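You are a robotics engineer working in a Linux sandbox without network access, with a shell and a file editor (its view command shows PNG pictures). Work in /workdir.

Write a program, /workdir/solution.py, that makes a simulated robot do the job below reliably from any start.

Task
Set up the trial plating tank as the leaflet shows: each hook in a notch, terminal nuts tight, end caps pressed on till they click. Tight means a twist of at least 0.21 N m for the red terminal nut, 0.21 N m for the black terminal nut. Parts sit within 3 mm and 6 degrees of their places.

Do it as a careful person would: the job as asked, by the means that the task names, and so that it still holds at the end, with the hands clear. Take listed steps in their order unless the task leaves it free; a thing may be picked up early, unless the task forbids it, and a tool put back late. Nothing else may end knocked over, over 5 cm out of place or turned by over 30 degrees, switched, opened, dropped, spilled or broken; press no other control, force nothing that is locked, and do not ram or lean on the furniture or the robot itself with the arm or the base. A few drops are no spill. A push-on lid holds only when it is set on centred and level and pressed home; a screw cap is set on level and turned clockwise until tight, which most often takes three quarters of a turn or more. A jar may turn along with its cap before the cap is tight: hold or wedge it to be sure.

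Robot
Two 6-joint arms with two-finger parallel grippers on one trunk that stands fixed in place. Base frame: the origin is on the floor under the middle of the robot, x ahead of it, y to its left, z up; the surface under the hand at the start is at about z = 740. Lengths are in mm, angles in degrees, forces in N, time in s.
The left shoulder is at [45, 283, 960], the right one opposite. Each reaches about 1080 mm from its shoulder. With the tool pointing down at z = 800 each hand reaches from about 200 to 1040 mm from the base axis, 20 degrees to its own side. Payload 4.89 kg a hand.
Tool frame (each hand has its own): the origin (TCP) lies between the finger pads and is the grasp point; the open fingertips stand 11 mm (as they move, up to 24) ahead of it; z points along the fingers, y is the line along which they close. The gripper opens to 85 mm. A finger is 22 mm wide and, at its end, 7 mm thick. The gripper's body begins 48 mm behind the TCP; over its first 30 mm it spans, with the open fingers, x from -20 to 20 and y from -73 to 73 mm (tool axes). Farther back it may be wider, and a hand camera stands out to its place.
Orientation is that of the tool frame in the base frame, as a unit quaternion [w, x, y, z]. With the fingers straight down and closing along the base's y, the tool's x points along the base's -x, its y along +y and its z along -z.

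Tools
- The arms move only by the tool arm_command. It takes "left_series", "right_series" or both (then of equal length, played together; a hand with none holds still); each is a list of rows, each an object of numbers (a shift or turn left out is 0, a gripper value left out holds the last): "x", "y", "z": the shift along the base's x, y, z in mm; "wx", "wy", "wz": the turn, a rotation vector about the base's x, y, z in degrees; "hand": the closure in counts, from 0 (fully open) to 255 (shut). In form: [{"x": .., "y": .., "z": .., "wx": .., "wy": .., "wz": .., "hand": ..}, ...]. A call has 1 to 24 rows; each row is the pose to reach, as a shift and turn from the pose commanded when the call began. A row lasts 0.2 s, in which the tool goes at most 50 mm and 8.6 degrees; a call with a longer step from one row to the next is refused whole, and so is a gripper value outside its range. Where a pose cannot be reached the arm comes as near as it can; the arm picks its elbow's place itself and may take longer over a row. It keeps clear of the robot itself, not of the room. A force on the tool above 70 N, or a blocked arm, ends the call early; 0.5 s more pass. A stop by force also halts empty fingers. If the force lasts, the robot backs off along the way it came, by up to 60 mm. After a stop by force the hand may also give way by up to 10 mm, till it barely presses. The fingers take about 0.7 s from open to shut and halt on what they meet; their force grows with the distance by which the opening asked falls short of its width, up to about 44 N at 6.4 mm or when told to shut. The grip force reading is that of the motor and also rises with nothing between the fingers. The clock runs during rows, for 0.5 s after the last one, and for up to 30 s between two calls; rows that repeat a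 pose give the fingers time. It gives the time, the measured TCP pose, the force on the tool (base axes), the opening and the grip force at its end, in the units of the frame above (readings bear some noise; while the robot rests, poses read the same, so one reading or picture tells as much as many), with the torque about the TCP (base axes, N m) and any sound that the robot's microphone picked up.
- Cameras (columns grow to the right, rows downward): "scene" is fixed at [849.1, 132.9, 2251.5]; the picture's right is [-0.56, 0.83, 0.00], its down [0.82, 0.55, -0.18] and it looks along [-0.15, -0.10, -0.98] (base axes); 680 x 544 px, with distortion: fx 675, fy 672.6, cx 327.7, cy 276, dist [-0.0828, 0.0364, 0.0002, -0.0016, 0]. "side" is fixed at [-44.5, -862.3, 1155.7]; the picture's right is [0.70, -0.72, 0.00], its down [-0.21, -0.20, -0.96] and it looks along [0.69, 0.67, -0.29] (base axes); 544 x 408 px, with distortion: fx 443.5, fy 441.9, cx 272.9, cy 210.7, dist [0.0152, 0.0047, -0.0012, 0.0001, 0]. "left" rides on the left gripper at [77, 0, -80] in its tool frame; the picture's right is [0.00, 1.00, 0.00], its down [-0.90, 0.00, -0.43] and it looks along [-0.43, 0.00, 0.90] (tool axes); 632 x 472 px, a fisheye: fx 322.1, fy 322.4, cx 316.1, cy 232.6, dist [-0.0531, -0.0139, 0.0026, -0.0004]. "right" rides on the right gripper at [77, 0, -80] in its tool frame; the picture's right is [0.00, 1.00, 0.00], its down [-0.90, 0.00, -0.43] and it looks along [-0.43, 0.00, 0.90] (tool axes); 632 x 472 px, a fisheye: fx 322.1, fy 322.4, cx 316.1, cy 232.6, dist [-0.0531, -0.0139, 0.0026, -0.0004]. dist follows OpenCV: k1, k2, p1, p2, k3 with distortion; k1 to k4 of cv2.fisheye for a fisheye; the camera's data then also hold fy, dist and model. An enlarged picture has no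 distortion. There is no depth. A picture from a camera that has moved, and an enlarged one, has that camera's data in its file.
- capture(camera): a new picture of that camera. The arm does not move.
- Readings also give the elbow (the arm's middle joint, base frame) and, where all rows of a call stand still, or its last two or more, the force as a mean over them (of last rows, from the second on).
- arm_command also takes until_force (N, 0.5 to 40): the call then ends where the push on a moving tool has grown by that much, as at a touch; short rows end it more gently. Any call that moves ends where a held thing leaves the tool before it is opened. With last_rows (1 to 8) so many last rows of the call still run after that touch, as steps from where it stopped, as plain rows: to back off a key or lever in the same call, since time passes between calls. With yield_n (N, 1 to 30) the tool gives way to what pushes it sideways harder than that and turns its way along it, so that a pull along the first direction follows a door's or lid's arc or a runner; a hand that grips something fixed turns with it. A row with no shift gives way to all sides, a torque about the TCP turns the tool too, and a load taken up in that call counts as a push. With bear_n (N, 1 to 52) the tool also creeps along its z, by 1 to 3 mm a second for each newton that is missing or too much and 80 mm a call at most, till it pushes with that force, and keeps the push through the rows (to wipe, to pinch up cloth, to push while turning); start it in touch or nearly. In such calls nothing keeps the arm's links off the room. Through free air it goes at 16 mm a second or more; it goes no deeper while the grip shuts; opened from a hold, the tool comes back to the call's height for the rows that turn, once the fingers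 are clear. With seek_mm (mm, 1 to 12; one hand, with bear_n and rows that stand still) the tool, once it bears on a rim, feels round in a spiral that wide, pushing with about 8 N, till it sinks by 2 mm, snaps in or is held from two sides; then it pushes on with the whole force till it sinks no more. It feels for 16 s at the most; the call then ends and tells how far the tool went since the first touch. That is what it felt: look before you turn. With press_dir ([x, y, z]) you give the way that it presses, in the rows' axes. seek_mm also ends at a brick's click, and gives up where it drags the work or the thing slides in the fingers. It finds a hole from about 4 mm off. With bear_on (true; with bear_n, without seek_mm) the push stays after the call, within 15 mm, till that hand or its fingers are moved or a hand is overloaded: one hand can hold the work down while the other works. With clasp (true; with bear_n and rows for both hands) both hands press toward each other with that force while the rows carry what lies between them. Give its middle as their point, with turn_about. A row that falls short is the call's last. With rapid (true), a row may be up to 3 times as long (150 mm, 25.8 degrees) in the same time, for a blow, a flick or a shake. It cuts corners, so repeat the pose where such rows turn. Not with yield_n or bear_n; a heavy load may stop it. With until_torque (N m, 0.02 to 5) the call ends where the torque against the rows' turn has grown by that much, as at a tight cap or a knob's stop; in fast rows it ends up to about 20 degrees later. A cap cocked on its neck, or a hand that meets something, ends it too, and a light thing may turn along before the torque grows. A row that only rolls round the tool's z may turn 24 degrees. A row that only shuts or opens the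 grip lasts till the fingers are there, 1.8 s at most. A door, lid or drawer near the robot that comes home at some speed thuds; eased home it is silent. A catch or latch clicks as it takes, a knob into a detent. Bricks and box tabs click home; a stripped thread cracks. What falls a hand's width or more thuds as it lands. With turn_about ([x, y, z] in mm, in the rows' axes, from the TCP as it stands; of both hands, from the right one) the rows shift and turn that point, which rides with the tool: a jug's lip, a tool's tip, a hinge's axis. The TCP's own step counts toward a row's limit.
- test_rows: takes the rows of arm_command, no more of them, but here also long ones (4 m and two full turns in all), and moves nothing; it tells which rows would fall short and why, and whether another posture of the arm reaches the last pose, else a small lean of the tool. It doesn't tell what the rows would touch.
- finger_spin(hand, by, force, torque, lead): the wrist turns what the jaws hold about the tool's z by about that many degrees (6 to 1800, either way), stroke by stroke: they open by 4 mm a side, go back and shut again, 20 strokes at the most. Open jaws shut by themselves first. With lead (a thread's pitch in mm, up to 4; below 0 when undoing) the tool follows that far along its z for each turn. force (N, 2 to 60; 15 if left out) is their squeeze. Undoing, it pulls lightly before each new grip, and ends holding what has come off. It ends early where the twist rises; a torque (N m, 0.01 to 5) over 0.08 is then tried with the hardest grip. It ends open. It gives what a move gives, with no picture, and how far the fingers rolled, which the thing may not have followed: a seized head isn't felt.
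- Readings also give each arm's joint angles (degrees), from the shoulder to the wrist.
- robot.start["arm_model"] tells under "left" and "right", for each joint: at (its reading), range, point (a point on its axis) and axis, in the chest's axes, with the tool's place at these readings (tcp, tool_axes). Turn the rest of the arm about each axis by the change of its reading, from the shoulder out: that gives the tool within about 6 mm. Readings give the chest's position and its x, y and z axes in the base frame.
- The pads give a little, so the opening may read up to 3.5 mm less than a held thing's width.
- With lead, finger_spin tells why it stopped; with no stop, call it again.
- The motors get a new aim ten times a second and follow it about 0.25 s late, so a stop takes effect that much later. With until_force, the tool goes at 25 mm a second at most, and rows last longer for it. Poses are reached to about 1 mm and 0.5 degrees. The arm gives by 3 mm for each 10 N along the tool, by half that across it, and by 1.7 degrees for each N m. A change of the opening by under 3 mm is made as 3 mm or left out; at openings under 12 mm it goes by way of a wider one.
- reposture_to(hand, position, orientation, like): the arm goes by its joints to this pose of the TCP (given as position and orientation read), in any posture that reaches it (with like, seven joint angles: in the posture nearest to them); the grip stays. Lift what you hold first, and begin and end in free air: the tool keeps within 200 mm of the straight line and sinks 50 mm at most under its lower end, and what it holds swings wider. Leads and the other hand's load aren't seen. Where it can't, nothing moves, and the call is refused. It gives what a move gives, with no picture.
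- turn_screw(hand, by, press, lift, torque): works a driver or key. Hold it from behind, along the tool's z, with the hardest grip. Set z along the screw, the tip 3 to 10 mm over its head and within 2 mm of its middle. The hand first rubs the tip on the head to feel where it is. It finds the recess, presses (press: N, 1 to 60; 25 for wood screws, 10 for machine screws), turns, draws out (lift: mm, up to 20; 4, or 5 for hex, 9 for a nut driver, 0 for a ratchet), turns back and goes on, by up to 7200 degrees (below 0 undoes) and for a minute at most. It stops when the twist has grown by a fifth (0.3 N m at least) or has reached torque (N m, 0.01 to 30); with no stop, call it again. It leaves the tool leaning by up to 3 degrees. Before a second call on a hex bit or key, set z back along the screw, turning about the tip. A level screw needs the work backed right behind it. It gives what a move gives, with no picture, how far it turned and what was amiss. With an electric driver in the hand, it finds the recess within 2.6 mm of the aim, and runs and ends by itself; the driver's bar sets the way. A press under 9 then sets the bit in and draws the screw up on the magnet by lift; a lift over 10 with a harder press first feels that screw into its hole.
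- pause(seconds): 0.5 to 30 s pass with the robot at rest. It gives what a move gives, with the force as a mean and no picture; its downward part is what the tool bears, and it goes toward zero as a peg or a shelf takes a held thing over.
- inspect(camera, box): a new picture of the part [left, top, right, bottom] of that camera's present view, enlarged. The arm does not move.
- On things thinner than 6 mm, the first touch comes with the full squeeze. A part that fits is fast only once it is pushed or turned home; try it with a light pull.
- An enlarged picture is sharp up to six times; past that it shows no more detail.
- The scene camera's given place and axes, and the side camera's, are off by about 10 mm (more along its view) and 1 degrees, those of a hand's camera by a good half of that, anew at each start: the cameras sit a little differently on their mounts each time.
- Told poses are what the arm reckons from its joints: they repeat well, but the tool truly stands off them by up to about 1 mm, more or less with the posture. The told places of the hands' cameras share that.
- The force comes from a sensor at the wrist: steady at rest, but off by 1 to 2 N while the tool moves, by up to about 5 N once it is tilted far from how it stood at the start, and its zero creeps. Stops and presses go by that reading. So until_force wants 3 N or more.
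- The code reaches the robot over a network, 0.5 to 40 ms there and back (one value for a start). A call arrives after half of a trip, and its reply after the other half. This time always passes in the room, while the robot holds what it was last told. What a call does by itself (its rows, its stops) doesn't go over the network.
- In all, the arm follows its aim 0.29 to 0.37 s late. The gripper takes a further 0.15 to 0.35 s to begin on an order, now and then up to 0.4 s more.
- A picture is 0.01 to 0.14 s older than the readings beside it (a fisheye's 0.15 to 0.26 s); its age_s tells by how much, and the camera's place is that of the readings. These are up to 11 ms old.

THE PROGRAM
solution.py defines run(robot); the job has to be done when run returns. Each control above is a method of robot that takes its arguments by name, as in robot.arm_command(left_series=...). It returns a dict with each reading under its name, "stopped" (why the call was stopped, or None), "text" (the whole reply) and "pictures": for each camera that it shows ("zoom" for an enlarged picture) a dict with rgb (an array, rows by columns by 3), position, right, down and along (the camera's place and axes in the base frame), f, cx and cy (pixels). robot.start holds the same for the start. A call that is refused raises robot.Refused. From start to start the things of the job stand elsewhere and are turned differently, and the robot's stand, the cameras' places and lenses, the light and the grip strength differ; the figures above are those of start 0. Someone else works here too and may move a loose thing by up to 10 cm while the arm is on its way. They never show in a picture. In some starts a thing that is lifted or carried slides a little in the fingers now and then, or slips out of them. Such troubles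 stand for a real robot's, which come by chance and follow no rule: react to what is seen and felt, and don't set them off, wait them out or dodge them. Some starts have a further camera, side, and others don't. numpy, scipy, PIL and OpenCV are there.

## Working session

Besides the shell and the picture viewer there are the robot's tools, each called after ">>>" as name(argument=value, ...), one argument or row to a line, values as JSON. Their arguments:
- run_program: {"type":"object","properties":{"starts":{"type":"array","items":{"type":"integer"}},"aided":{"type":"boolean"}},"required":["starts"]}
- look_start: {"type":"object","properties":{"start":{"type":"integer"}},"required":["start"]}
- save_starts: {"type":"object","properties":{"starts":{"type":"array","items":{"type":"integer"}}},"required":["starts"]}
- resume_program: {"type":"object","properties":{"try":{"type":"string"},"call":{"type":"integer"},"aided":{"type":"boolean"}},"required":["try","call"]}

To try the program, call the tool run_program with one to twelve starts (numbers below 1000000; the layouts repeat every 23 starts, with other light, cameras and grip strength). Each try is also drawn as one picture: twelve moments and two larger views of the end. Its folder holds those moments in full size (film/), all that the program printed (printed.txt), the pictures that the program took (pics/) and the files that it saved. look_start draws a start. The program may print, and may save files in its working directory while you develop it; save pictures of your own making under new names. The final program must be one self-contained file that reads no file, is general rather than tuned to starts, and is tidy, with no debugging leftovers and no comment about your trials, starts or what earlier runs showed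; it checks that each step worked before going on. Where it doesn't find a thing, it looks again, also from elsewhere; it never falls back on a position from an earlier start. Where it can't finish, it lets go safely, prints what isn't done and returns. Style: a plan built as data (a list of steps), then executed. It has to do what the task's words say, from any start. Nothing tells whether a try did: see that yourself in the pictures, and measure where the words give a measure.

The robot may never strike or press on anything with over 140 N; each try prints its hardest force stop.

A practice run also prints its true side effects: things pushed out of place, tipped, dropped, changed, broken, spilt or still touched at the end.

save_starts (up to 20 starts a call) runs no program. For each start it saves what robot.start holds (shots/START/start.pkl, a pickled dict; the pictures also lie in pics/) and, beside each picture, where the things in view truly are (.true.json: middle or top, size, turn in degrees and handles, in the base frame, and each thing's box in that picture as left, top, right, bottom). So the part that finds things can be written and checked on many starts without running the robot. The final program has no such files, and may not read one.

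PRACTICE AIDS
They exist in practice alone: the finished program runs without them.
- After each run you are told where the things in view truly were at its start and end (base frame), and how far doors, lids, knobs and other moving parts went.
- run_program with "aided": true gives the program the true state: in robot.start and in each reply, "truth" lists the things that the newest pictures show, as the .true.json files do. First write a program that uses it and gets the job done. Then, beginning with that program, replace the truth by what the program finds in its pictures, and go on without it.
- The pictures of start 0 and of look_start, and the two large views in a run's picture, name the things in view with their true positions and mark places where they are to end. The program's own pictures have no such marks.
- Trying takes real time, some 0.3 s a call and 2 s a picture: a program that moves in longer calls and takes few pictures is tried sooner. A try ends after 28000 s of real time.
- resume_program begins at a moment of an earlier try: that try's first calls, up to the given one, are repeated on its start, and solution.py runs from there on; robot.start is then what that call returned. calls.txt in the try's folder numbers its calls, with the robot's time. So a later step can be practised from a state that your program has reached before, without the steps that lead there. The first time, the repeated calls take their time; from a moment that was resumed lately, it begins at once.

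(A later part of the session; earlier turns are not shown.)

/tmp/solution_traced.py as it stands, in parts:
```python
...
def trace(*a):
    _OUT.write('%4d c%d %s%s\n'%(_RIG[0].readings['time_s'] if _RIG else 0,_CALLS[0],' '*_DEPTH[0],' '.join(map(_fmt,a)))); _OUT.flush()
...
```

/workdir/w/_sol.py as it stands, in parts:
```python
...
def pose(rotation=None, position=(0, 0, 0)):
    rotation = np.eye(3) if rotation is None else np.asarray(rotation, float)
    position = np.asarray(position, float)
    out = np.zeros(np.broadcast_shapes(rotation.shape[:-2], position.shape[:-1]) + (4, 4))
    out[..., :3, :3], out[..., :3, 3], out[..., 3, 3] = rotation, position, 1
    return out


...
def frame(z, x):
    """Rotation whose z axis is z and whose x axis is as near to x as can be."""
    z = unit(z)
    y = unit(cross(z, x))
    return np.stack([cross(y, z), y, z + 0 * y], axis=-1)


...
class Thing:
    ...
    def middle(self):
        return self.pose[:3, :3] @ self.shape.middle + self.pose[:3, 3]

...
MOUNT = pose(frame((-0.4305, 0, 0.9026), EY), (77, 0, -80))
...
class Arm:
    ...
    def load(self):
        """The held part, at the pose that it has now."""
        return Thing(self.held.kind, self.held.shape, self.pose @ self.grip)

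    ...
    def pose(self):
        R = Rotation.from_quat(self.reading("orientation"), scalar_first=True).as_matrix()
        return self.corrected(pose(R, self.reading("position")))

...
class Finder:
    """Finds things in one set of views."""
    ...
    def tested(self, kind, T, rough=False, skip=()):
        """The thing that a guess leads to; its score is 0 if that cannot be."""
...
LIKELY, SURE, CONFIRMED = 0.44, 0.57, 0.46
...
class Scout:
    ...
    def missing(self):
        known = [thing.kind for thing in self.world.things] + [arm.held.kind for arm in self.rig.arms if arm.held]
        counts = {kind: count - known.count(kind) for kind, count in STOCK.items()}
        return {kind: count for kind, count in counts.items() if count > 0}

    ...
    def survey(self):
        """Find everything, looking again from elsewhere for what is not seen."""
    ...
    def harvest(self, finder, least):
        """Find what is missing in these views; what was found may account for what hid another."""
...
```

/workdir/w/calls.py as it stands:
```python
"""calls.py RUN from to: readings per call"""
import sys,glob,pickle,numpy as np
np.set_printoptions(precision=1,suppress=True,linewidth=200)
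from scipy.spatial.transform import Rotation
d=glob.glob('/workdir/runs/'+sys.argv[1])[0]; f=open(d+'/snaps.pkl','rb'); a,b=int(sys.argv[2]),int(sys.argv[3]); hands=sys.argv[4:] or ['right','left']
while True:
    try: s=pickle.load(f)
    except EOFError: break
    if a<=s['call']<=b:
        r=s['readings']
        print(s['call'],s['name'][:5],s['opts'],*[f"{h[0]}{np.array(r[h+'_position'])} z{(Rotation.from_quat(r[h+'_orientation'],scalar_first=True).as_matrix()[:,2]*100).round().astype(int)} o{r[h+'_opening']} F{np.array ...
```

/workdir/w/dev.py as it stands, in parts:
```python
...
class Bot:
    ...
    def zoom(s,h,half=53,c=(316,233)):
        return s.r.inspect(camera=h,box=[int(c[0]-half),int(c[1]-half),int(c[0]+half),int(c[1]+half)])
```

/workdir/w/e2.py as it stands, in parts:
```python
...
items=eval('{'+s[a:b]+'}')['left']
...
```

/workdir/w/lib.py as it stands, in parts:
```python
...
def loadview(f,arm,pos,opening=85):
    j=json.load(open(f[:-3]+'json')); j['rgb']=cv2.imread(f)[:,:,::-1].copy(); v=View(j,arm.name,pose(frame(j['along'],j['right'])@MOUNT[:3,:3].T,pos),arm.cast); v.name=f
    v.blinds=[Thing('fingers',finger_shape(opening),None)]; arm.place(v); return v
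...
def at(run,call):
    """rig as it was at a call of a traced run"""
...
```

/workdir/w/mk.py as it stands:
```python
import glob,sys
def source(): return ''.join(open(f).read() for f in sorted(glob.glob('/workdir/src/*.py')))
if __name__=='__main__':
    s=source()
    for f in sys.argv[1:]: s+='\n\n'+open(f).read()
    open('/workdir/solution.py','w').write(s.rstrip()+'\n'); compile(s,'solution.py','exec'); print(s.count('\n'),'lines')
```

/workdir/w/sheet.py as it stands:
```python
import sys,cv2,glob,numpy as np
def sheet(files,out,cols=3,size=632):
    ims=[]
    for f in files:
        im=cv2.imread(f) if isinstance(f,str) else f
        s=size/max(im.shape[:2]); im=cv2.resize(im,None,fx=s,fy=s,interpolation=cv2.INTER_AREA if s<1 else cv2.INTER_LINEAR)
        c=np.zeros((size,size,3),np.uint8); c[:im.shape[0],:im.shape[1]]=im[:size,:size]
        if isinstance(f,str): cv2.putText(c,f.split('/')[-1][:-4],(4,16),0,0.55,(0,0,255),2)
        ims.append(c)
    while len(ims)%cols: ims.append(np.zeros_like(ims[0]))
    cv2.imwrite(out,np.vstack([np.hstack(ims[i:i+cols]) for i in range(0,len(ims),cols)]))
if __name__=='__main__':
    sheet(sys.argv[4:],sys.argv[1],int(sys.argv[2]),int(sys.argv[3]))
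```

```bash
cd /workdir; export OMP_NUM_THREADS=1 OPENBLAS_NUM_THREADS=1; head -14 runs/038_start150/trace.txt | cut -c1-200; python3 w/calls.py 038_start150 1 8 left | cut -c1-220; cat > w/q47.py <<'E'
from lib import *
# offset of the told camera place from the told tool place, from a traced run of the same start
d='/workdir/runs/037_start172'; meta=json.load(open(d+'/log.json'))['views']; fs=sorted(glob.glob(d+'/pics/*zoom.png'),key=lambda f:int(os.path.basename(f).split('_')[0]))
off={'left':[],'right':[]}
def Rt(j): return frame(j['along'],j['right'])
E
python3 - <<'E'
import json
print(json.load(open('/workdir/runs/036_start172/pics/670_zoom.json')))
E
```

```text
 240 c0 > pick pick heater l c0.0 w26 tip[1, 0, 11] rel0 tilt0 at[857, 368, 851] heater in its hole
 242 c1  STOPPED stopped in row 6 (left hand): the held thing left the tool; the commanded pose is now the measured one
 244 c3  touch 8 23.40
 249 c5  > confirm <heater [857, 368, 844] z[0.0, 0.0, 1.0] s0.74>
 272 c20   > comb [856.71, 368.1, 754.33] 110 None n5
 296 c38    = find [<heater [856, 369, 821] z[-0.0, -0.0, 1.0] s0.56>]
 296 c38  = confirm False
 296 c38 ! pick the heater did not come free
 296 c38 STEP 0 heater in its hole
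 296 c38 > pick pick heater l c1.1 w26 tip[0, 0, 11] rel0 tilt0 at[856, 369, 851] heater in its hole
 302 c42  sight True 0.74 [-0.6, -0.4, -0.1] n1
 317 c51  unshifted True 0.73 25.60 n2
 317 c51 > seat seat heater l c0.0 w26 tip[0, 0, 10] rel0 tilt0 at[607, -79, 864] heater in its hole
 330 c57  align 0.65 [0.3, 0.2] [[0.1, 0.7]]
1 arm_c {'until_force': 12} l[856.4 369.2 914.4] z[   0    0 -100] o2.9 F[-0.3  0.  -1. ] q[ -6  46   0  58 104  90 -60] stopped in row 6 (left hand): the held thing left the tool;  
2 pause {'seconds': 0.5} l[856.5 369.2 914. ] z[   0    0 -100] o2.9 F[-0.4  0.1 -0.9] q[ -6  46   0  58 104  90 -60]  
3 arm_c {'until_force': 8} l[856.6 369.2 908.9] z[   0    0 -100] o2.9 F[-0.3 -0.2  1. ] q[ -6  46   0  59 105  90 -60] stopped in row 3 (left hand): the force on the tool changed  
4 arm_c {} l[856.6 369.2 908.9] z[   0    0 -100] o40.0 F[-0.2  0.   0.1] q[ -6  46   0  59 105  90 -60]  
5 arm_c {'until_force': 12} l[856.2 369.1 979. ] z[   0    0 -100] o40.0 F[ 0.  -0.2 -0.5] q[ -6  44   0  52  96  90 -60]  
6 arm_c {} l[850.2 399.9 970.2] z[  7 -38 -92] o40.0 F[-0.4  0.  -0.4] q[ -15   41    0   61  100   67 -105]  
7 pause {'seconds': 0.5} l[850.2 400.  970.2] z[  7 -38 -92] o40.0 F[-0.4  0.2 -0.6] q[ -15   41    0   61  100   67 -105]  
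{'position': [414.4, -193.4, 1216.7], 'right': [-0.0708, 0.987, 0.1443], 'down': [0.8373, -0.0198, 0.5464], 'along': [0.5421, 0.1595, -0.825], 'f': 520.8, 'cx': 316.1, 'cy': 494.3, 'age_s': 0.168}
```

```bash
cd /workdir/w; export OMP_NUM_THREADS=1 OPENBLAS_NUM_THREADS=1; cat > q47.py <<'E'
from lib import *
key=lambda f:int(os.path.basename(f).split('_')[0])
d='/workdir/runs/037_start172'; meta=json.load(open(d+'/log.json'))['views']; fs=sorted(glob.glob(d+'/pics/*zoom.png'),key=key)
off={'left':[],'right':[]}
Rt=lambda j: frame(j['along'],j['right'])@MOUNT[:3,:3].T
for f,m in list(zip(fs,meta))[:42]:
    j=json.load(open(f[:-3]+'json')); off[m['hand']].append(Rt(j).T@(np.array(j['position'])-m['pos']))
off={k:np.mean(v,0) for k,v in off.items()}; print(off)
c=[l for l in open(d+'/trace.txt') if 'STEP 8' in l][0]; c=int(c.split()[1][1:])
rig=at('037_start172',c); S=pickle.load(open(d+'/survey.pkl','rb'))
for a,k in zip(rig.arms,S['cast']): a.cast[:]=k
rig.world.things=[t for t in rig.world.things if not (t.kind=='red nut' and not t.seat)]
L=[l.split() for l in open('/workdir/runs/036_start172/calls.txt')]; ins=[int(l[0]) for l in L if l[3]=='inspect']
fs=sorted(glob.glob('/workdir/runs/036_start172/pics/*zoom.png'),key=key)
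def V(f,hand):
    j=json.load(open(f[:-3]+'json')); return loadview(f,rig.arms[hand=='left'],np.array(j['position'])-Rt(j)@off[hand])
ov=[f for c,f in zip(ins,fs) if c>=612][:42]
views=[V(f,'right' if k<23 else 'left') for k,f in enumerate(ov)]
sc=Scout(rig); F=Finder(rig.world,views); print(sc.missing(), sc.harvest(F,LIKELY))
low=[]
for p in rig.world.loose:
    s=F.tested(p.kind,p.pose,False,(p,)).score; print(p.kind,p.middle.round(),round(s,2))
    if s<LIKELY and p.kind=='cap': low.append(p)
for p in low: rig.world.things.remove(p)
print([(t.kind,t.middle.round(),t.pose[:3,2].round(1),round(t.score,2)) for t in sc.harvest(F,LIKELY)])
E
python3 q47.py
```

```text
{'left': array([ 77.11,   0.24, -80.31]), 'right': array([ 77.04,   0.82, -79.67])}
{'cradle': 1, 'red nut': 1} []
panel [ 752. -343.  748.] 0.56
panel [ 875. -522.  743.] 0.59
panel [ 653. -470.  743.] 0.54
anode [ 701. -263.  744.] 0.52
anode [ 798. -546.  749.] 0.49
anode [ 865. -393.  744.] 0.54
anode [ 525. -265.  744.] 0.49
cap [ 490. -403.  748.] 0.52
cap [ 775. -271.  748.] 0.0
cap [ 496. -243.  749.] 0.53
black nut [ 560. -122.  887.] 0.43
[('red nut', array([ 780., -270.,  753.]), array([-0.2,  1. ,  0. ]), 0.47)]
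```

```bash
cd /workdir; export OMP_NUM_THREADS=1; python3 w/mk.py; python3 w/lint.py; cp solution.py solution_ctx16b.py; awk 'length>120' solution.py | wc -l; grep -c -E "_pickle|trace\(|imwrite" solution.py
```

```text
3150 lines
unused []
hand_over unused {'_step'}
put_down unused {'_step'}
0
0
```

>>> run_program(
  starts=[158,159,160,161,162,163,165,166,167,168,173,195],
)

```text
start 158: the program ran to its end; ended at 3033 s after 1432 calls; force stops 0; side effects: none; picture: runs/039_start158/film.png
truly, at the start (base frame, mm): trial tank middle [632.0, 19.0, 811.0], turned -89.0 degrees; anode bar middle [458.0, 209.0, 747.0], turned 93.0 degrees; nickel anode middle [803.0, -343.0, 745.0], turned 20.0 degrees; nickel anode middle [751.0, -395.0, 794.0], turned -124.0 degrees; cathode bar middle [648.0, 303.0, 761.0], turned -2.0 degrees; brass test panel middle [580.0, -184.0, 750.0], turned -113.0 degrees; brass test panel middle [470.0, -267.0, 744.0], turned 15.0 degrees; brass test panel middle [689.0, -351.0, 752.0], turned 96.0 degrees; anode bar middle [647.0, 261.0, 761.0], turned -2.0 degrees; nickel anode middle [779.0, -87.0, 745.0], turned -156.0 degrees; nickel anode middle [589.0, -277.0, 750.0], turned 108.0 degrees; immersion heater middle [680.0, 393.0, 820.0], turned -92.0 degrees; stem thermometer middle [686.0, 504.0, 757.0], turned -122.0 degrees; air pipe middle [622.0, 395.0, 817.0], turned -92.0 degrees; red terminal nut middle [464.0, 28.0, 751.0], turned 16.0 degrees; end cap middle [564.0, -183.0, 749.0], turned 93.0 degrees
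truly, at the end (base frame, mm): trial tank middle [632.0, 19.0, 811.0], turned -89.0 degrees; anode bar middle [658.0, 19.0, 870.0], turned 91.0 degrees; nickel anode middle [657.0, 59.0, 828.0], turned -88.0 degrees; nickel anode middle [556.0, 56.0, 828.0], turned -88.0 degrees; cathode bar middle [608.0, 19.0, 870.0], turned -89.0 degrees; brass test panel middle [608.0, 18.0, 828.0], turned -87.0 degrees; brass test panel middle [606.0, 79.0, 828.0], turned -89.0 degrees; brass test panel middle [610.0, -41.0, 828.0], turned -88.0 degrees; anode bar middle [557.0, 17.0, 870.0], turned -89.0 degrees; nickel anode middle [558.0, -24.0, 828.0], turned -89.0 degrees; nickel anode middle [659.0, -22.0, 828.0], turned -89.0 degrees; immersion heater middle [709.0, 91.0, 833.0], turned 91.0 degrees; stem thermometer middle [711.0, 21.0, 822.0], turned 10.0 degrees; air pipe middle [712.0, -49.0, 830.0], turned 94.0 degrees; red terminal nut middle [660.0, -105.0, 884.0], turned -90.0 degrees; end cap middle [655.0, 145.0, 882.0], turned 157.0 degrees
The tank is set up.

start 159: the program ran to its end; ended at 2360 s after 1013 calls; force stops 1, the hardest at 70 N; side effects: none; picture: runs/039_start159/film.png
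truly, at the start (base frame, mm): trial tank middle [634.0, 32.0, 811.0], turned -87.0 degrees; anode bar middle [567.0, 239.0, 761.0], turned -6.0 degrees; nickel anode middle [431.0, 0.0, 745.0], turned -129.0 degrees; nickel anode middle [556.0, -320.0, 752.0], turned -66.0 degrees; cathode bar middle [576.0, 323.0, 761.0], turned -6.0 degrees; brass test panel middle [745.0, -300.0, 795.0], turned -108.0 degrees; brass test panel middle [398.0, -283.0, 744.0], turned -35.0 degrees; brass test panel middle [452.0, -365.0, 744.0], turned 32.0 degrees; anode bar middle [572.0, 281.0, 761.0], turned -6.0 degrees; nickel anode middle [799.0, -208.0, 745.0], turned 83.0 degrees; nickel anode middle [656.0, -415.0, 745.0], turned -106.0 degrees; immersion heater middle [667.0, 438.0, 820.0], turned -83.0 degrees; stem thermometer middle [745.0, 571.0, 796.0], turned 108.0 degrees; air pipe middle [610.0, 430.0, 817.0], turned -83.0 degrees; red terminal nut middle [414.0, 114.0, 751.0], turned -93.0 degrees; end cap middle [487.0, -84.0, 749.0], turned -27.0 degrees
truly, at the end (base frame, mm): trial tank middle [634.0, 31.0, 811.0], turned -87.0 degrees; anode bar middle [660.0, 33.0, 870.0], turned -87.0 degrees; nickel anode middle [557.0, 66.0, 828.0], turned -87.0 degrees; nickel anode middle [657.0, 73.0, 828.0], turned -87.0 degrees; cathode bar middle [610.0, 30.0, 870.0], turned -87.0 degrees; brass test panel middle [613.0, -30.0, 828.0], turned -86.0 degrees; brass test panel middle [610.0, 29.0, 828.0], turned -87.0 degrees; brass test panel middle [606.0, 91.0, 828.0], turned -87.0 degrees; anode bar middle [560.0, 27.0, 870.0], turned -87.0 degrees; nickel anode middle [662.0, -8.0, 828.0], turned -87.0 degrees; nickel anode middle [562.0, -14.0, 828.0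], turned -87.0 degrees; immersion heater middle [709.0, 106.0, 833.0], turned 92.0 degrees; stem thermometer middle [713.0, 36.0, 822.0], turned 41.0 degrees; air pipe middle [717.0, -34.0, 830.0], turned 139.0 degrees; red terminal nut middle [567.0, -98.0, 884.0], turned 170.0 degrees; end cap middle [652.0, 158.0, 882.0], turned 38.0 degrees
The tank is set up.

start 160: the program ran to its end; ended at 2929 s after 1305 calls; force stops 0; side effects: none; picture: runs/039_start160/film.png
truly, at the start (base frame, mm): trial tank middle [630.0, -91.0, 811.0], turned -90.0 degrees; anode bar middle [590.0, 118.0, 761.0], turned 2.0 degrees; nickel anode middle [440.0, -119.0, 745.0], turned -79.0 degrees; nickel anode middle [772.0, -472.0, 749.0], turned -149.0 degrees; cathode bar middle [664.0, 214.0, 761.0], turned 8.0 degrees; brass test panel middle [557.0, -293.0, 744.0], turned 129.0 degrees; brass test panel middle [503.0, -225.0, 744.0], turned 51.0 degrees; brass test panel middle [844.0, -327.0, 744.0], turned 95.0 degrees; anode bar middle [589.0, 160.0, 761.0], turned 2.0 degrees; nickel anode middle [733.0, -368.0, 748.0], turned 157.0 degrees; nickel anode middle [475.0, -364.0, 745.0], turned 15.0 degrees; immersion heater middle [716.0, 340.0, 820.0], turned -75.0 degrees; stem thermometer middle [561.0, 309.0, 808.0], turned -144.0 degrees; air pipe middle [660.0, 326.0, 817.0], turned -75.0 degrees; red terminal nut middle [784.0, -133.0, 751.0], turned 87.0 degrees; end cap middle [432.0, -65.0, 749.0], turned 76.0 degrees
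truly, at the end (base frame, mm): trial tank middle [625.0, -90.0, 811.0], turned -90.0 degrees; anode bar middle [650.0, -91.0, 870.0], turned -90.0 degrees; nickel anode middle [549.0, -130.0, 828.0], turned -90.0 degrees; nickel anode middle [651.0, -50.0, 828.0], turned -90.0 degrees; cathode bar middle [600.0, -90.0, 870.0], turned 90.0 degrees; brass test panel middle [600.0, -90.0, 828.0], turned -90.0 degrees; brass test panel middle [601.0, -30.0, 828.0], turned -90.0 degrees; brass test panel middle [600.0, -150.0, 828.0], turned -90.0 degrees; anode bar middle [550.0, -90.0, 870.0], turned -90.0 degrees; nickel anode middle [649.0, -131.0, 828.0], turned -90.0 degrees; nickel anode middle [550.0, -51.0, 828.0], turned -90.0 degrees; immersion heater middle [704.0, -21.0, 833.0], turned -91.0 degrees; stem thermometer middle [703.0, -91.0, 822.0], turned 33.0 degrees; air pipe middle [703.0, -161.0, 830.0], turned -130.0 degrees; red terminal nut middle [549.0, -215.0, 884.0], turned -86.0 degrees; end cap middle [551.0, 35.0, 882.0], turned -173.0 degrees
The tank is set up.

start 161: the program ran to its end; ended at 2646 s after 1106 calls; force stops 0; side effects: none; picture: runs/039_start161/film.png
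truly, at the start (base frame, mm): trial tank middle [613.0, -80.0, 811.0], turned 164.0 degrees; anode bar middle [657.0, 114.0, 761.0], turned 3.0 degrees; nickel anode middle [704.0, -585.0, 745.0], turned 16.0 degrees; nickel anode middle [797.0, -400.0, 750.0], turned -27.0 degrees; cathode bar middle [651.0, 382.0, 747.0], turned 175.0 degrees; brass test panel middle [486.0, -243.0, 744.0], turned 143.0 degrees; brass test panel middle [742.0, -289.0, 752.0], turned -88.0 degrees; brass test panel middle [477.0, -428.0, 744.0], turned 84.0 degrees; anode bar middle [654.0, 156.0, 761.0], turned 3.0 degrees; nickel anode middle [615.0, -500.0, 745.0], turned 51.0 degrees; nickel anode middle [736.0, -419.0, 753.0], turned -169.0 degrees; immersion heater middle [714.0, 290.0, 820.0], turned -87.0 degrees; stem thermometer middle [725.0, 227.0, 757.0], turned 51.0 degrees; air pipe middle [656.0, 287.0, 817.0], turned -87.0 degrees; red terminal nut middle [605.0, -284.0, 751.0], turned 76.0 degrees; end cap middle [414.0, -171.0, 749.0], turned 114.0 degrees
truly, at the end (base frame, mm): trial tank middle [613.0, -80.0, 811.0], turned 164.0 degrees; anode bar middle [633.0, -8.0, 870.0], turned 164.0 degrees; nickel anode middle [596.0, 3.0, 828.0], turned 164.0 degrees; nickel anode middle [568.0, -92.0, 828.0], turned 164.0 degrees; cathode bar middle [620.0, -56.0, 870.0], turned 164.0 degrees; brass test panel middle [678.0, -73.0, 828.0], turned 164.0 degrees; brass test panel middle [562.0, -38.0, 828.0], turned 164.0 degrees; brass test panel middle [620.0, -56.0, 828.0], turned 164.0 degrees; anode bar middle [605.0, -104.0, 870.0], turned -16.0 degrees; nickel anode middle [673.0, -19.0, 828.0], turned 164.0 degrees; nickel anode middle [644.0, -114.0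, 828.0], turned 164.0 degrees; immersion heater middle [658.0, -175.0, 833.0], turned -16.0 degrees; stem thermometer middle [591.0, -156.0, 822.0], turned 152.0 degrees; air pipe middle [523.0, -136.0, 830.0], turned -39.0 degrees; red terminal nut middle [485.0, -69.0, 884.0], turned -50.0 degrees; end cap middle [726.0, -139.0, 882.0], turned -139.0 degrees
The tank is set up.

start 162: the program ran to its end; ended at 2896 s after 1290 calls; force stops 0; side effects: none; picture: runs/039_start162/film.png
truly, at the start (base frame, mm): trial tank middle [621.0, -179.0, 811.0], turned -93.0 degrees; anode bar middle [661.0, 22.0, 761.0], turned 8.0 degrees; nickel anode middle [768.0, -179.0, 745.0], turned -11.0 degrees; nickel anode middle [507.0, -483.0, 745.0], turned 153.0 degrees; cathode bar middle [649.0, 105.0, 761.0], turned 8.0 degrees; brass test panel middle [467.0, -106.0, 761.0], turned -99.0 degrees; brass test panel middle [745.0, -472.0, 750.0], turned -129.0 degrees; brass test panel middle [522.0, -407.0, 752.0], turned 78.0 degrees; anode bar middle [655.0, 63.0, 761.0], turned 8.0 degrees; nickel anode middle [764.0, -362.0, 779.0], turned -93.0 degrees; nickel anode middle [699.0, -401.0, 750.0], turned -100.0 degrees; immersion heater middle [624.0, 236.0, 820.0], turned -80.0 degrees; stem thermometer middle [716.0, 343.0, 762.0], turned -50.0 degrees; air pipe middle [567.0, 226.0, 817.0], turned -80.0 degrees; red terminal nut middle [442.0, -288.0, 751.0], turned 117.0 degrees; end cap middle [397.0, -133.0, 749.0], turned -99.0 degrees
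truly, at the end (base frame, mm): trial tank middle [617.0, -179.0, 811.0], turned -93.0 degrees; anode bar middle [642.0, -180.0, 870.0], turned 87.0 degrees; nickel anode middle [541.0, -216.0, 828.0], turned -93.0 degrees; nickel anode middle [544.0, -136.0, 828.0], turned -92.0 degrees; cathode bar middle [593.0, -177.0, 870.0], turned 87.0 degrees; brass test panel middle [591.0, -238.0, 828.0], turned -93.0 degrees; brass test panel middle [596.0, -117.0, 828.0], turned -93.0 degrees; brass test panel middle [594.0, -178.0, 828.0], turned -93.0 degrees; anode bar middle [543.0, -176.0, 870.0], turned 87.0 degrees; nickel anode middle [644.0, -140.0, 828.0], turned -92.0 degrees; nickel anode middle [641.0, -221.0, 828.0], turned -93.0 degrees; immersion heater middle [699.0, -113.0, 833.0], turned -93.0 degrees; stem thermometer middle [696.0, -183.0, 822.0], turned -51.0 degrees; air pipe middle [692.0, -253.0, 830.0], turned -13.0 degrees; red terminal nut middle [536.0, -300.0, 884.0], turned 113.0 degrees; end cap middle [549.0, -50.0, 882.0], turned 7.0 degrees
The tank is set up.

start 163: the program ran to its end; ended at 2734 s after 1183 calls; force stops 0; side effects: none; picture: runs/039_start163/film.png
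truly, at the start (base frame, mm): trial tank middle [662.0, -75.0, 811.0], turned -90.0 degrees; anode bar middle [632.0, 137.0, 761.0], turned 5.0 degrees; nickel anode middle [822.0, -252.0, 787.0], turned 90.0 degrees; nickel anode middle [879.0, -381.0, 752.0], turned -134.0 degrees; cathode bar middle [624.0, 221.0, 761.0], turned 5.0 degrees; brass test panel middle [553.0, -451.0, 744.0], turned -77.0 degrees; brass test panel middle [663.0, -319.0, 747.0], turned -7.0 degrees; brass test panel middle [875.0, -485.0, 744.0], turned 105.0 degrees; anode bar middle [637.0, 378.0, 747.0], turned -170.0 degrees; nickel anode middle [617.0, -416.0, 745.0], turned -139.0 degrees; nickel anode middle [801.0, -414.0, 754.0], turned 162.0 degrees; immersion heater middle [753.0, 300.0, 820.0], turned -90.0 degrees; stem thermometer middle [637.0, 300.0, 808.0], turned -90.0 degrees; air pipe middle [695.0, 300.0, 817.0], turned -90.0 degrees; red terminal nut middle [473.0, -111.0, 751.0], turned -59.0 degrees; end cap middle [423.0, -145.0, 749.0], turned 25.0 degrees
truly, at the end (base frame, mm): trial tank middle [662.0, -75.0, 811.0], turned -90.0 degrees; anode bar middle [587.0, -74.0, 870.0], turned -90.0 degrees; nickel anode middle [687.0, -35.0, 828.0], turned -90.0 degrees; nickel anode middle [587.0, -115.0, 828.0], turned -90.0 degrees; cathode bar middle [637.0, -76.0, 870.0], turned -90.0 degrees; brass test panel middle [636.0, -76.0, 828.0], turned -90.0 degrees; brass test panel middle [636.0, -136.0, 828.0], turned -89.0 degrees; brass test panel middle [637.0, -16.0, 828.0], turned -90.0 degrees; anode bar middle [687.0, -75.0, 870.0], turned -90.0 degrees; nickel anode middle [587.0, -33.0, 828.0], turned -90.0 degrees; nickel anode middle [687.0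, -116.0, 828.0], turned -90.0 degrees; immersion heater middle [741.0, -5.0, 833.0], turned -91.0 degrees; stem thermometer middle [740.0, -75.0, 822.0], turned 144.0 degrees; air pipe middle [740.0, -145.0, 830.0], turned -44.0 degrees; red terminal nut middle [586.0, -200.0, 884.0], turned -167.0 degrees; end cap middle [636.0, -200.0, 882.0], turned 122.0 degrees
The tank is set up.

start 165: the program ran to its end; ended at 2688 s after 1183 calls; force stops 0; side effects: none; picture: runs/039_start165/film.png
truly, at the start (base frame, mm): trial tank middle [650.0, -12.0, 811.0], turned -87.0 degrees; anode bar middle [572.0, 171.0, 758.0], turned -178.0 degrees; nickel anode middle [483.0, -395.0, 745.0], turned -99.0 degrees; nickel anode middle [830.0, -361.0, 745.0], turned -26.0 degrees; cathode bar middle [729.0, 289.0, 747.0], turned 179.0 degrees; brass test panel middle [506.0, -188.0, 744.0], turned 40.0 degrees; brass test panel middle [529.0, -299.0, 744.0], turned 120.0 degrees; brass test panel middle [420.0, -130.0, 754.0], turned -101.0 degrees; anode bar middle [702.0, 218.0, 761.0], turned 0.0 degrees; nickel anode middle [598.0, -361.0, 745.0], turned -3.0 degrees; nickel anode middle [720.0, -237.0, 751.0], turned 78.0 degrees; immersion heater middle [737.0, 366.0, 820.0], turned -92.0 degrees; stem thermometer middle [858.0, 462.0, 796.0], turned 67.0 degrees; air pipe middle [679.0, 368.0, 817.0], turned -92.0 degrees; red terminal nut middle [527.0, 58.0, 753.0], turned 55.0 degrees; end cap middle [564.0, -226.0, 749.0], turned 4.0 degrees
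truly, at the end (base frame, mm): trial tank middle [650.0, -12.0, 811.0], turned -87.0 degrees; anode bar middle [675.0, -11.0, 870.0], turned 93.0 degrees; nickel anode middle [673.0, 30.0, 828.0], turned -87.0 degrees; nickel anode middle [573.0, 25.0, 828.0], turned -87.0 degrees; cathode bar middle [625.0, -13.0, 870.0], turned 93.0 degrees; brass test panel middle [626.0, -14.0, 828.0], turned -87.0 degrees; brass test panel middle [622.0, 47.0, 828.0], turned -87.0 degrees; brass test panel middle [628.0, -73.0, 828.0], turned -87.0 degrees; anode bar middle [575.0, -16.0, 870.0], turned -87.0 degrees; nickel anode middle [577.0, -55.0, 828.0], turned -87.0 degrees; nickel anode middle [677.0, -51.0, 828.0], turned -86.0 degrees; immersion heater middle [725.0, 62.0, 833.0], turned 92.0 degrees; stem thermometer middle [728.0, -8.0, 822.0], turned 74.0 degrees; air pipe middle [732.0, -78.0, 830.0], turned 152.0 degrees; red terminal nut middle [682.0, -135.0, 884.0], turned -45.0 degrees; end cap middle [669.0, 114.0, 882.0], turned 1.0 degrees
The tank is set up.

start 166: the program ran to its end; ended at 2700 s after 1147 calls; force stops 0; side effects: none; picture: runs/039_start166/film.png
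truly, at the start (base frame, mm): trial tank middle [626.0, -68.0, 811.0], turned -91.0 degrees; anode bar middle [461.0, -3.0, 747.0], turned 96.0 degrees; nickel anode middle [800.0, -487.0, 745.0], turned 12.0 degrees; nickel anode middle [724.0, -545.0, 745.0], turned 68.0 degrees; cathode bar middle [676.0, 218.0, 761.0], turned -4.0 degrees; brass test panel middle [382.0, -375.0, 744.0], turned -47.0 degrees; brass test panel middle [598.0, -306.0, 747.0], turned -167.0 degrees; brass test panel middle [810.0, -323.0, 744.0], turned 100.0 degrees; anode bar middle [673.0, 176.0, 761.0], turned -4.0 degrees; nickel anode middle [559.0, -372.0, 745.0], turned -179.0 degrees; nickel anode middle [444.0, -260.0, 745.0], turned -164.0 degrees; immersion heater middle [659.0, 329.0, 820.0], turned -101.0 degrees; stem thermometer middle [776.0, 315.0, 750.0], turned 32.0 degrees; air pipe middle [602.0, 340.0, 817.0], turned -101.0 degrees; red terminal nut middle [463.0, -194.0, 751.0], turned 93.0 degrees; end cap middle [388.0, -177.0, 749.0], turned 74.0 degrees
truly, at the end (base frame, mm): trial tank middle [626.0, -68.0, 811.0], turned -91.0 degrees; anode bar middle [651.0, -69.0, 870.0], turned -91.0 degrees; nickel anode middle [550.0, -108.0, 828.0], turned -91.0 degrees; nickel anode middle [652.0, -29.0, 828.0], turned -91.0 degrees; cathode bar middle [601.0, -68.0, 870.0], turned -91.0 degrees; brass test panel middle [603.0, -7.0, 828.0], turned -91.0 degrees; brass test panel middle [601.0, -67.0, 828.0], turned -91.0 degrees; brass test panel middle [601.0, -129.0, 828.0], turned -91.0 degrees; anode bar middle [551.0, -67.0, 870.0], turned 89.0 degrees; nickel anode middle [651.0, -110.0, 828.0], turned -91.0 degrees; nickel anode middle [552.0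, -27.0, 828.0], turned -91.0 degrees; immersion heater middle [706.0, 1.0, 833.0], turned 88.0 degrees; stem thermometer middle [705.0, -69.0, 822.0], turned 67.0 degrees; air pipe middle [704.0, -140.0, 830.0], turned 151.0 degrees; red terminal nut middle [549.0, -192.0, 884.0], turned 78.0 degrees; end cap middle [654.0, 56.0, 882.0], turned -174.0 degrees
The tank is set up.

start 167: the program ran to its end; ended at 3674 s after 1701 calls; force stops 0; side effects: none; picture: runs/039_start167/film.png
truly, at the start (base frame, mm): trial tank middle [825.0, 30.0, 811.0], turned -90.0 degrees; anode bar middle [851.0, 237.0, 761.0], turned 6.0 degrees; nickel anode middle [1048.0, -312.0, 745.0], turned 72.0 degrees; nickel anode middle [650.0, -37.0, 745.0], turned -112.0 degrees; cathode bar middle [843.0, 320.0, 761.0], turned 6.0 degrees; brass test panel middle [970.0, -71.0, 744.0], turned -19.0 degrees; brass test panel middle [1005.0, -412.0, 761.0], turned 74.0 degrees; brass test panel middle [744.0, -191.0, 744.0], turned -160.0 degrees; anode bar middle [847.0, 279.0, 761.0], turned 6.0 degrees; nickel anode middle [769.0, -327.0, 745.0], turned -20.0 degrees; nickel anode middle [939.0, -406.0, 798.0], turned -139.0 degrees; immersion heater middle [916.0, 431.0, 820.0], turned -80.0 degrees; stem thermometer middle [804.0, 475.0, 796.0], turned 62.0 degrees; air pipe middle [859.0, 420.0, 817.0], turned -80.0 degrees; red terminal nut middle [631.0, 84.0, 751.0], turned 78.0 degrees; end cap middle [671.0, -151.0, 749.0], turned 176.0 degrees
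truly, at the end (base frame, mm): trial tank middle [824.0, 30.0, 811.0], turned -90.0 degrees; anode bar middle [849.0, 29.0, 870.0], turned 90.0 degrees; nickel anode middle [849.0, 70.0, 828.0], turned -90.0 degrees; nickel anode middle [749.0, -11.0, 828.0], turned -90.0 degrees; cathode bar middle [800.0, 29.0, 870.0], turned -90.0 degrees; brass test panel middle [800.0, 89.0, 828.0], turned -90.0 degrees; brass test panel middle [799.0, -31.0, 828.0], turned -91.0 degrees; brass test panel middle [800.0, 29.0, 828.0], turned -90.0 degrees; anode bar middle [749.0, 30.0, 870.0], turned -90.0 degrees; nickel anode middle [749.0, 69.0, 828.0], turned -90.0 degrees; nickel anode middle [849.0, -11.0, 828.0], turned -90.0 degrees; immersion heater middle [903.0, 100.0, 833.0], turned -90.0 degrees; stem thermometer middle [903.0, 30.0, 822.0], turned -35.0 degrees; air pipe middle [903.0, -40.0, 830.0], turned -132.0 degrees; red terminal nut middle [850.0, -95.0, 884.0], turned -27.0 degrees; end cap middle [800.0, -95.0, 882.0], turned 32.0 degrees
The tank is set up.

start 168: the program ran to its end; ended at 2666 s after 1168 calls; force stops 0; side effects: none; picture: runs/039_start168/film.png
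truly, at the start (base frame, mm): trial tank middle [735.0, -118.0, 811.0], turned -88.0 degrees; anode bar middle [732.0, 71.0, 761.0], turned 2.0 degrees; nickel anode middle [766.0, -602.0, 745.0], turned -49.0 degrees; nickel anode middle [707.0, -375.0, 750.0], turned 126.0 degrees; cathode bar middle [729.0, 155.0, 761.0], turned 2.0 degrees; brass test panel middle [532.0, -474.0, 744.0], turned -108.0 degrees; brass test panel middle [564.0, -233.0, 744.0], turned 67.0 degrees; brass test panel middle [876.0, -325.0, 744.0], turned -164.0 degrees; anode bar middle [731.0, 113.0, 761.0], turned 2.0 degrees; nickel anode middle [767.0, -422.0, 751.0], turned 88.0 degrees; nickel anode middle [872.0, -476.0, 745.0], turned 163.0 degrees; immersion heater middle [785.0, 249.0, 820.0], turned -103.0 degrees; stem thermometer middle [673.0, 334.0, 750.0], turned 107.0 degrees; air pipe middle [729.0, 262.0, 817.0], turned -103.0 degrees; red terminal nut middle [485.0, -158.0, 751.0], turned -97.0 degrees; end cap middle [659.0, -303.0, 749.0], turned 6.0 degrees
truly, at the end (base frame, mm): trial tank middle [735.0, -118.0, 811.0], turned -88.0 degrees; anode bar middle [760.0, -117.0, 870.0], turned 91.0 degrees; nickel anode middle [662.0, -162.0, 828.0], turned -88.0 degrees; nickel anode middle [659.0, -81.0, 828.0], turned -86.0 degrees; cathode bar middle [710.0, -119.0, 870.0], turned 92.0 degrees; brass test panel middle [710.0, -120.0, 828.0], turned -88.0 degrees; brass test panel middle [708.0, -59.0, 828.0], turned -88.0 degrees; brass test panel middle [712.0, -180.0, 828.0], turned -89.0 degrees; anode bar middle [660.0, -121.0, 870.0], turned -88.0 degrees; nickel anode middle [761.0, -158.0, 828.0], turned -89.0 degrees; nickel anode middle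 [759.0, -76.0, 828.0], turned -88.0 degrees; immersion heater middle [812.0, -46.0, 833.0], turned -89.0 degrees; stem thermometer middle [814.0, -116.0, 822.0], turned -59.0 degrees; air pipe middle [815.0, -186.0, 830.0], turned 168.0 degrees; red terminal nut middle [664.0, -245.0, 884.0], turned 153.0 degrees; end cap middle [714.0, -244.0, 882.0], turned 101.0 degrees
The tank is set up.

start 173: the program ran to its end; ended at 2585 s after 1111 calls; force stops 0; side effects: none; picture: runs/039_start173/film.png
truly, at the start (base frame, mm): trial tank middle [552.0, 12.0, 811.0], turned 169.0 degrees; anode bar middle [740.0, 181.0, 761.0], turned 1.0 degrees; nickel anode middle [794.0, -483.0, 745.0], turned 62.0 degrees; nickel anode middle [787.0, -368.0, 753.0], turned -175.0 degrees; cathode bar middle [715.0, 272.0, 761.0], turned 176.0 degrees; brass test panel middle [692.0, -190.0, 744.0], turned 175.0 degrees; brass test panel middle [832.0, -306.0, 759.0], turned -95.0 degrees; brass test panel middle [559.0, -443.0, 744.0], turned -38.0 degrees; anode bar middle [739.0, 223.0, 761.0], turned 1.0 degrees; nickel anode middle [848.0, -212.0, 750.0], turned -42.0 degrees; nickel anode middle [877.0, -439.0, 745.0], turned 27.0 degrees; immersion heater middle [856.0, 369.0, 820.0], turned -84.0 degrees; stem thermometer middle [899.0, 393.0, 808.0], turned -90.0 degrees; air pipe middle [799.0, 363.0, 817.0], turned -84.0 degrees; red terminal nut middle [855.0, -41.0, 751.0], turned 132.0 degrees; end cap middle [649.0, -265.0, 749.0], turned 145.0 degrees
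truly, at the end (base frame, mm): trial tank middle [552.0, 12.0, 811.0], turned 169.0 degrees; anode bar middle [565.0, 85.0, 870.0], turned -11.0 degrees; nickel anode middle [527.0, 93.0, 828.0], turned 169.0 degrees; nickel anode middle [508.0, -6.0, 828.0], turned 169.0 degrees; cathode bar middle [557.0, 36.0, 870.0], turned 169.0 degrees; brass test panel middle [558.0, 37.0, 828.0], turned 170.0 degrees; brass test panel middle [498.0, 47.0, 828.0], turned 169.0 degrees; brass test panel middle [617.0, 25.0, 828.0], turned 170.0 degrees; anode bar middle [547.0, -13.0, 870.0], turned -11.0 degrees; nickel anode middle [587.0, -20.0, 828.0], turned 170.0 degrees; nickel anode middle [605.0, 78.0, 828.0], turned 170.0 degrees; immersion heater middle [606.0, -79.0, 833.0], turned 169.0 degrees; stem thermometer middle [537.0, -66.0, 822.0], turned -123.0 degrees; air pipe middle [469.0, -53.0, 830.0], turned 16.0 degrees; red terminal nut middle [425.0, 10.0, 884.0], turned 118.0 degrees; end cap middle [689.0, 62.0, 882.0], turned -85.0 degrees
The tank is set up.

start 195: the program ran to its end; ended at 3408 s after 1591 calls; force stops 0; side effects: none; picture: runs/039_start195/film.png
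truly, at the start (base frame, mm): trial tank middle [687.0, -103.0, 811.0], turned -2.0 degrees; anode bar middle [679.0, 69.0, 761.0], turned 1.0 degrees; nickel anode middle [701.0, -263.0, 745.0], turned -68.0 degrees; nickel anode middle [525.0, -265.0, 745.0], turned -93.0 degrees; cathode bar middle [677.0, 153.0, 761.0], turned 1.0 degrees; brass test panel middle [752.0, -343.0, 750.0], turned -90.0 degrees; brass test panel middle [654.0, -469.0, 744.0], turned 179.0 degrees; brass test panel middle [875.0, -521.0, 744.0], turned 31.0 degrees; anode bar middle [678.0, 111.0, 761.0], turned 1.0 degrees; nickel anode middle [798.0, -545.0, 750.0], turned -149.0 degrees; nickel anode middle [865.0, -392.0, 745.0], turned 43.0 degrees; immersion heater middle [773.0, 278.0, 820.0], turned -88.0 degrees; stem thermometer middle [664.0, 348.0, 750.0], turned 86.0 degrees; air pipe middle [715.0, 276.0, 817.0], turned -88.0 degrees; red terminal nut middle [476.0, -104.0, 751.0], turned 8.0 degrees; end cap middle [776.0, -270.0, 749.0], turned -5.0 degrees
truly, at the end (base frame, mm): trial tank middle [687.0, -103.0, 811.0], turned -2.0 degrees; anode bar middle [688.0, -78.0, 870.0], turned 178.0 degrees; nickel anode middle [723.0, -179.0, 828.0], turned -2.0 degrees; nickel anode middle [648.0, -77.0, 828.0], turned -2.0 degrees; cathode bar middle [685.0, -127.0, 870.0], turned -2.0 degrees; brass test panel middle [746.0, -130.0, 828.0], turned -1.0 degrees; brass test panel middle [685.0, -128.0, 828.0], turned -3.0 degrees; brass test panel middle [626.0, -125.0, 828.0], turned -2.0 degrees; anode bar middle [684.0, -177.0, 870.0], turned 178.0 degrees; nickel anode middle [644.0, -175.0, 828.0], turned -3.0 degrees; nickel anode middle [727.0, -80.0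, 828.0], turned -2.0 degrees; immersion heater middle [621.0, -21.0, 833.0], turned -2.0 degrees; stem thermometer middle [690.0, -24.0, 822.0], turned 147.0 degrees; air pipe middle [760.0, -27.0, 830.0], turned -144.0 degrees; red terminal nut middle [809.0, -183.0, 884.0], turned -23.0 degrees; end cap middle [811.0, -133.0, 882.0], turned 91.0 degrees
The tank is set up.
```

```bash
cd /workdir && cmp solution.py solution_ctx16b.py && echo same && ls -d runs/039* && ls runs/039_start159 && cat runs/039_start159/printed.txt | head -60 && grep -n -i -E "force|stop" runs/039_start159/calls.txt | head -30
```

```text
same
runs/039_start158
runs/039_start159
runs/039_start160
runs/039_start161
runs/039_start162
runs/039_start163
runs/039_start165
runs/039_start166
runs/039_start167
runs/039_start168
runs/039_start173
runs/039_start195
calls.txt
film
film.png
pics
printed.txt
solution.py
The tank is set up.
```

View /workdir/runs/039_start159/film.png

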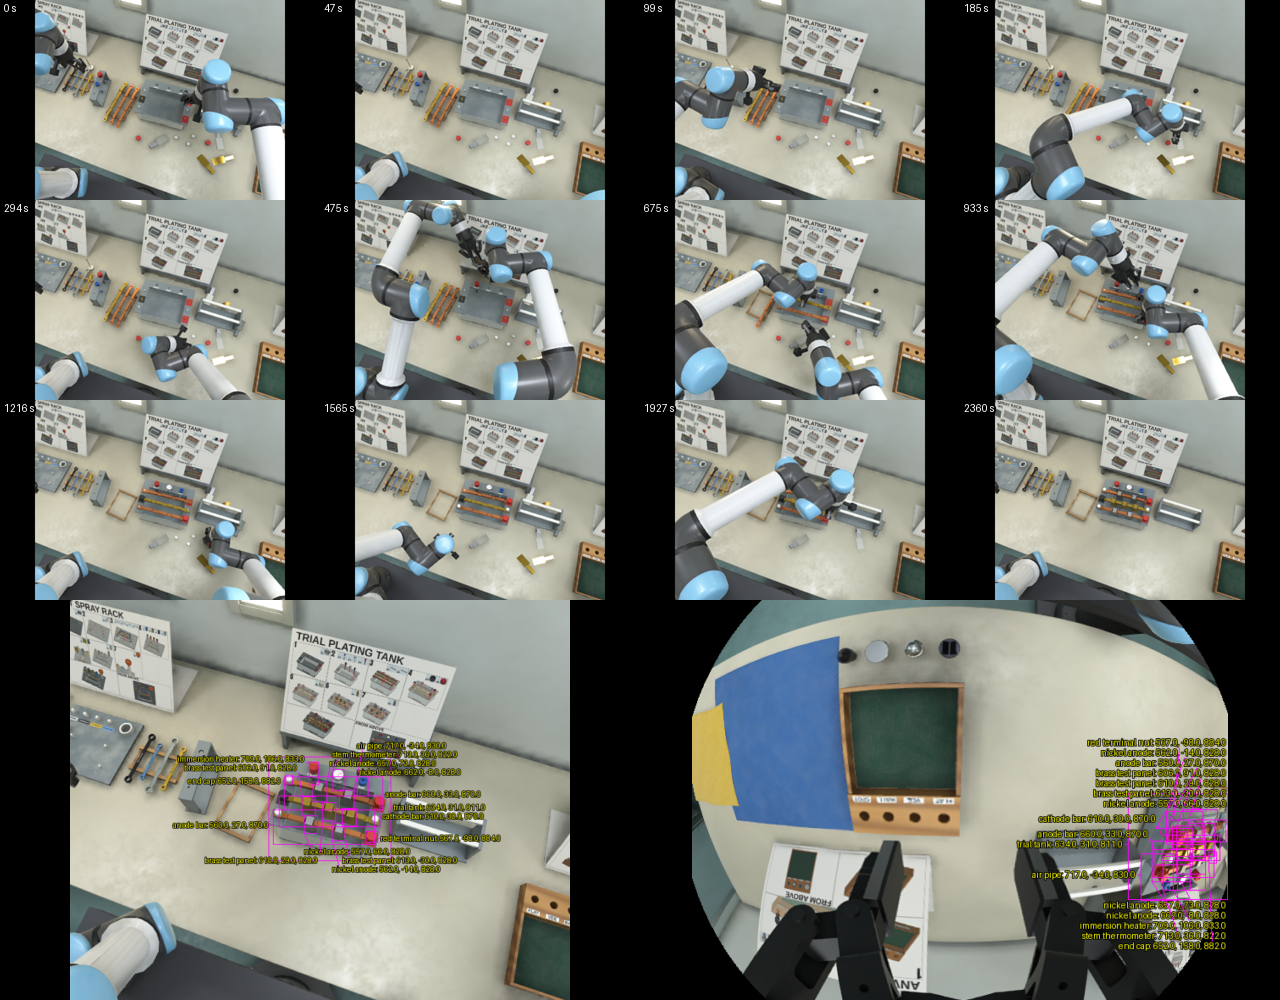

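```bash
cd /workdir && head -8 runs/039_start159/calls.txt; wc -l runs/039_start159/calls.txt; awk '{print $2}' runs/039_start159/calls.txt | sort | uniq -c | sort -rn | head; for d in runs/039_*; do echo "$d: $(cat $d/printed.txt | tr '\n' ' ') | $(tail -1 $d/calls.txt | cut -c1-80)"; done
```

```text
1 1.9 s arm_command
2 3.2 s arm_command
3 4.2 s pause
4 4.2 s inspect
5 5.7 s arm_command
6 6.7 s pause
7 6.7 s inspect
8 8.5 s arm_command
1013 runs/039_start159/calls.txt
      3 789.0
      3 740.8
      3 688.0
      3 674.0
      3 629.7
      3 616.0
      3 564.9
      3 543.9
      3 476.3
      3 390.9
runs/039_start158: The tank is set up.  | 1432 3033.4 s arm_command
runs/039_start159: The tank is set up.  | 1013 2359.8 s arm_command
runs/039_start160: The tank is set up.  | 1305 2928.6 s arm_command
runs/039_start161: The tank is set up.  | 1106 2646.3 s arm_command
runs/039_start162: The tank is set up.  | 1290 2896.4 s arm_command
runs/039_start163: The tank is set up.  | 1183 2733.7 s arm_command
runs/039_start165: The tank is set up.  | 1183 2688.3 s arm_command
runs/039_start166: The tank is set up.  | 1147 2699.8 s arm_command
runs/039_start167: The tank is set up.  | 1701 3674.3 s arm_command
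runs/039_start168: The tank is set up.  | 1168 2666.1 s arm_command
runs/039_start173: The tank is set up.  | 1111 2584.5 s arm_command
runs/039_start195: The tank is set up.  | 1591 3408.0 s arm_command
```

```bash
cd /workdir && python3 - <<'E'
from PIL import Image
import glob
fs=sorted(glob.glob('runs/039_*/film.png'))
W,H=500,400
im=Image.new('RGB',(4*W,3*H))
for i,f in enumerate(fs):
    d=f.rsplit('/',1)[0]
    g=sorted(glob.glob(d+'/film/*'))
    print(d,len(g),[x.split('/')[-1] for x in g[-3:]])
E
```

```text
runs/039_start158 12 ['09_1912s.png', '10_2613s.png', '11_3033s.png']
runs/039_start159 12 ['09_1565s.png', '10_1927s.png', '11_2360s.png']
runs/039_start160 12 ['09_1993s.png', '10_2731s.png', '11_2929s.png']
runs/039_start161 12 ['09_1762s.png', '10_2176s.png', '11_2646s.png']
runs/039_start162 12 ['09_1904s.png', '10_2598s.png', '11_2896s.png']
runs/039_start163 12 ['09_1863s.png', '10_2293s.png', '11_2734s.png']
runs/039_start165 12 ['09_1715s.png', '10_2227s.png', '11_2688s.png']
runs/039_start166 12 ['09_1789s.png', '10_2204s.png', '11_2700s.png']
runs/039_start167 12 ['09_2895s.png', '10_3212s.png', '11_3674s.png']
runs/039_start168 12 ['09_1758s.png', '10_2175s.png', '11_2666s.png']
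runs/039_start173 12 ['09_1727s.png', '10_2126s.png', '11_2585s.png']
runs/039_start195 12 ['09_2394s.png', '10_3117s.png', '11_3408s.png']
```

```bash
cd /workdir && python3 - <<'E'
from PIL import Image, ImageDraw
import glob
ds=sorted(glob.glob('runs/039_*'))
W,H=500,400
im=Image.new('RGB',(4*W,3*H))
for i,d in enumerate(ds):
    g=sorted(glob.glob(d+'/film/*'))[-1]
    a=Image.open(g).convert('RGB')
    print(d,a.size)
    a=a.resize((W,H),Image.LANCZOS)
    ImageDraw.Draw(a).text((5,5),d[-8:],fill=(255,0,0))
    im.paste(a,((i%4)*W,(i//4)*H))
im.save('w/ends_039.png')
E
```

```text
runs/039_start158 (640, 400)
runs/039_start159 (640, 400)
runs/039_start160 (640, 400)
runs/039_start161 (640, 400)
runs/039_start162 (640, 400)
runs/039_start163 (640, 400)
runs/039_start165 (640, 400)
runs/039_start166 (640, 400)
runs/039_start167 (640, 400)
runs/039_start168 (640, 400)
runs/039_start173 (640, 400)
runs/039_start195 (640, 400)
```

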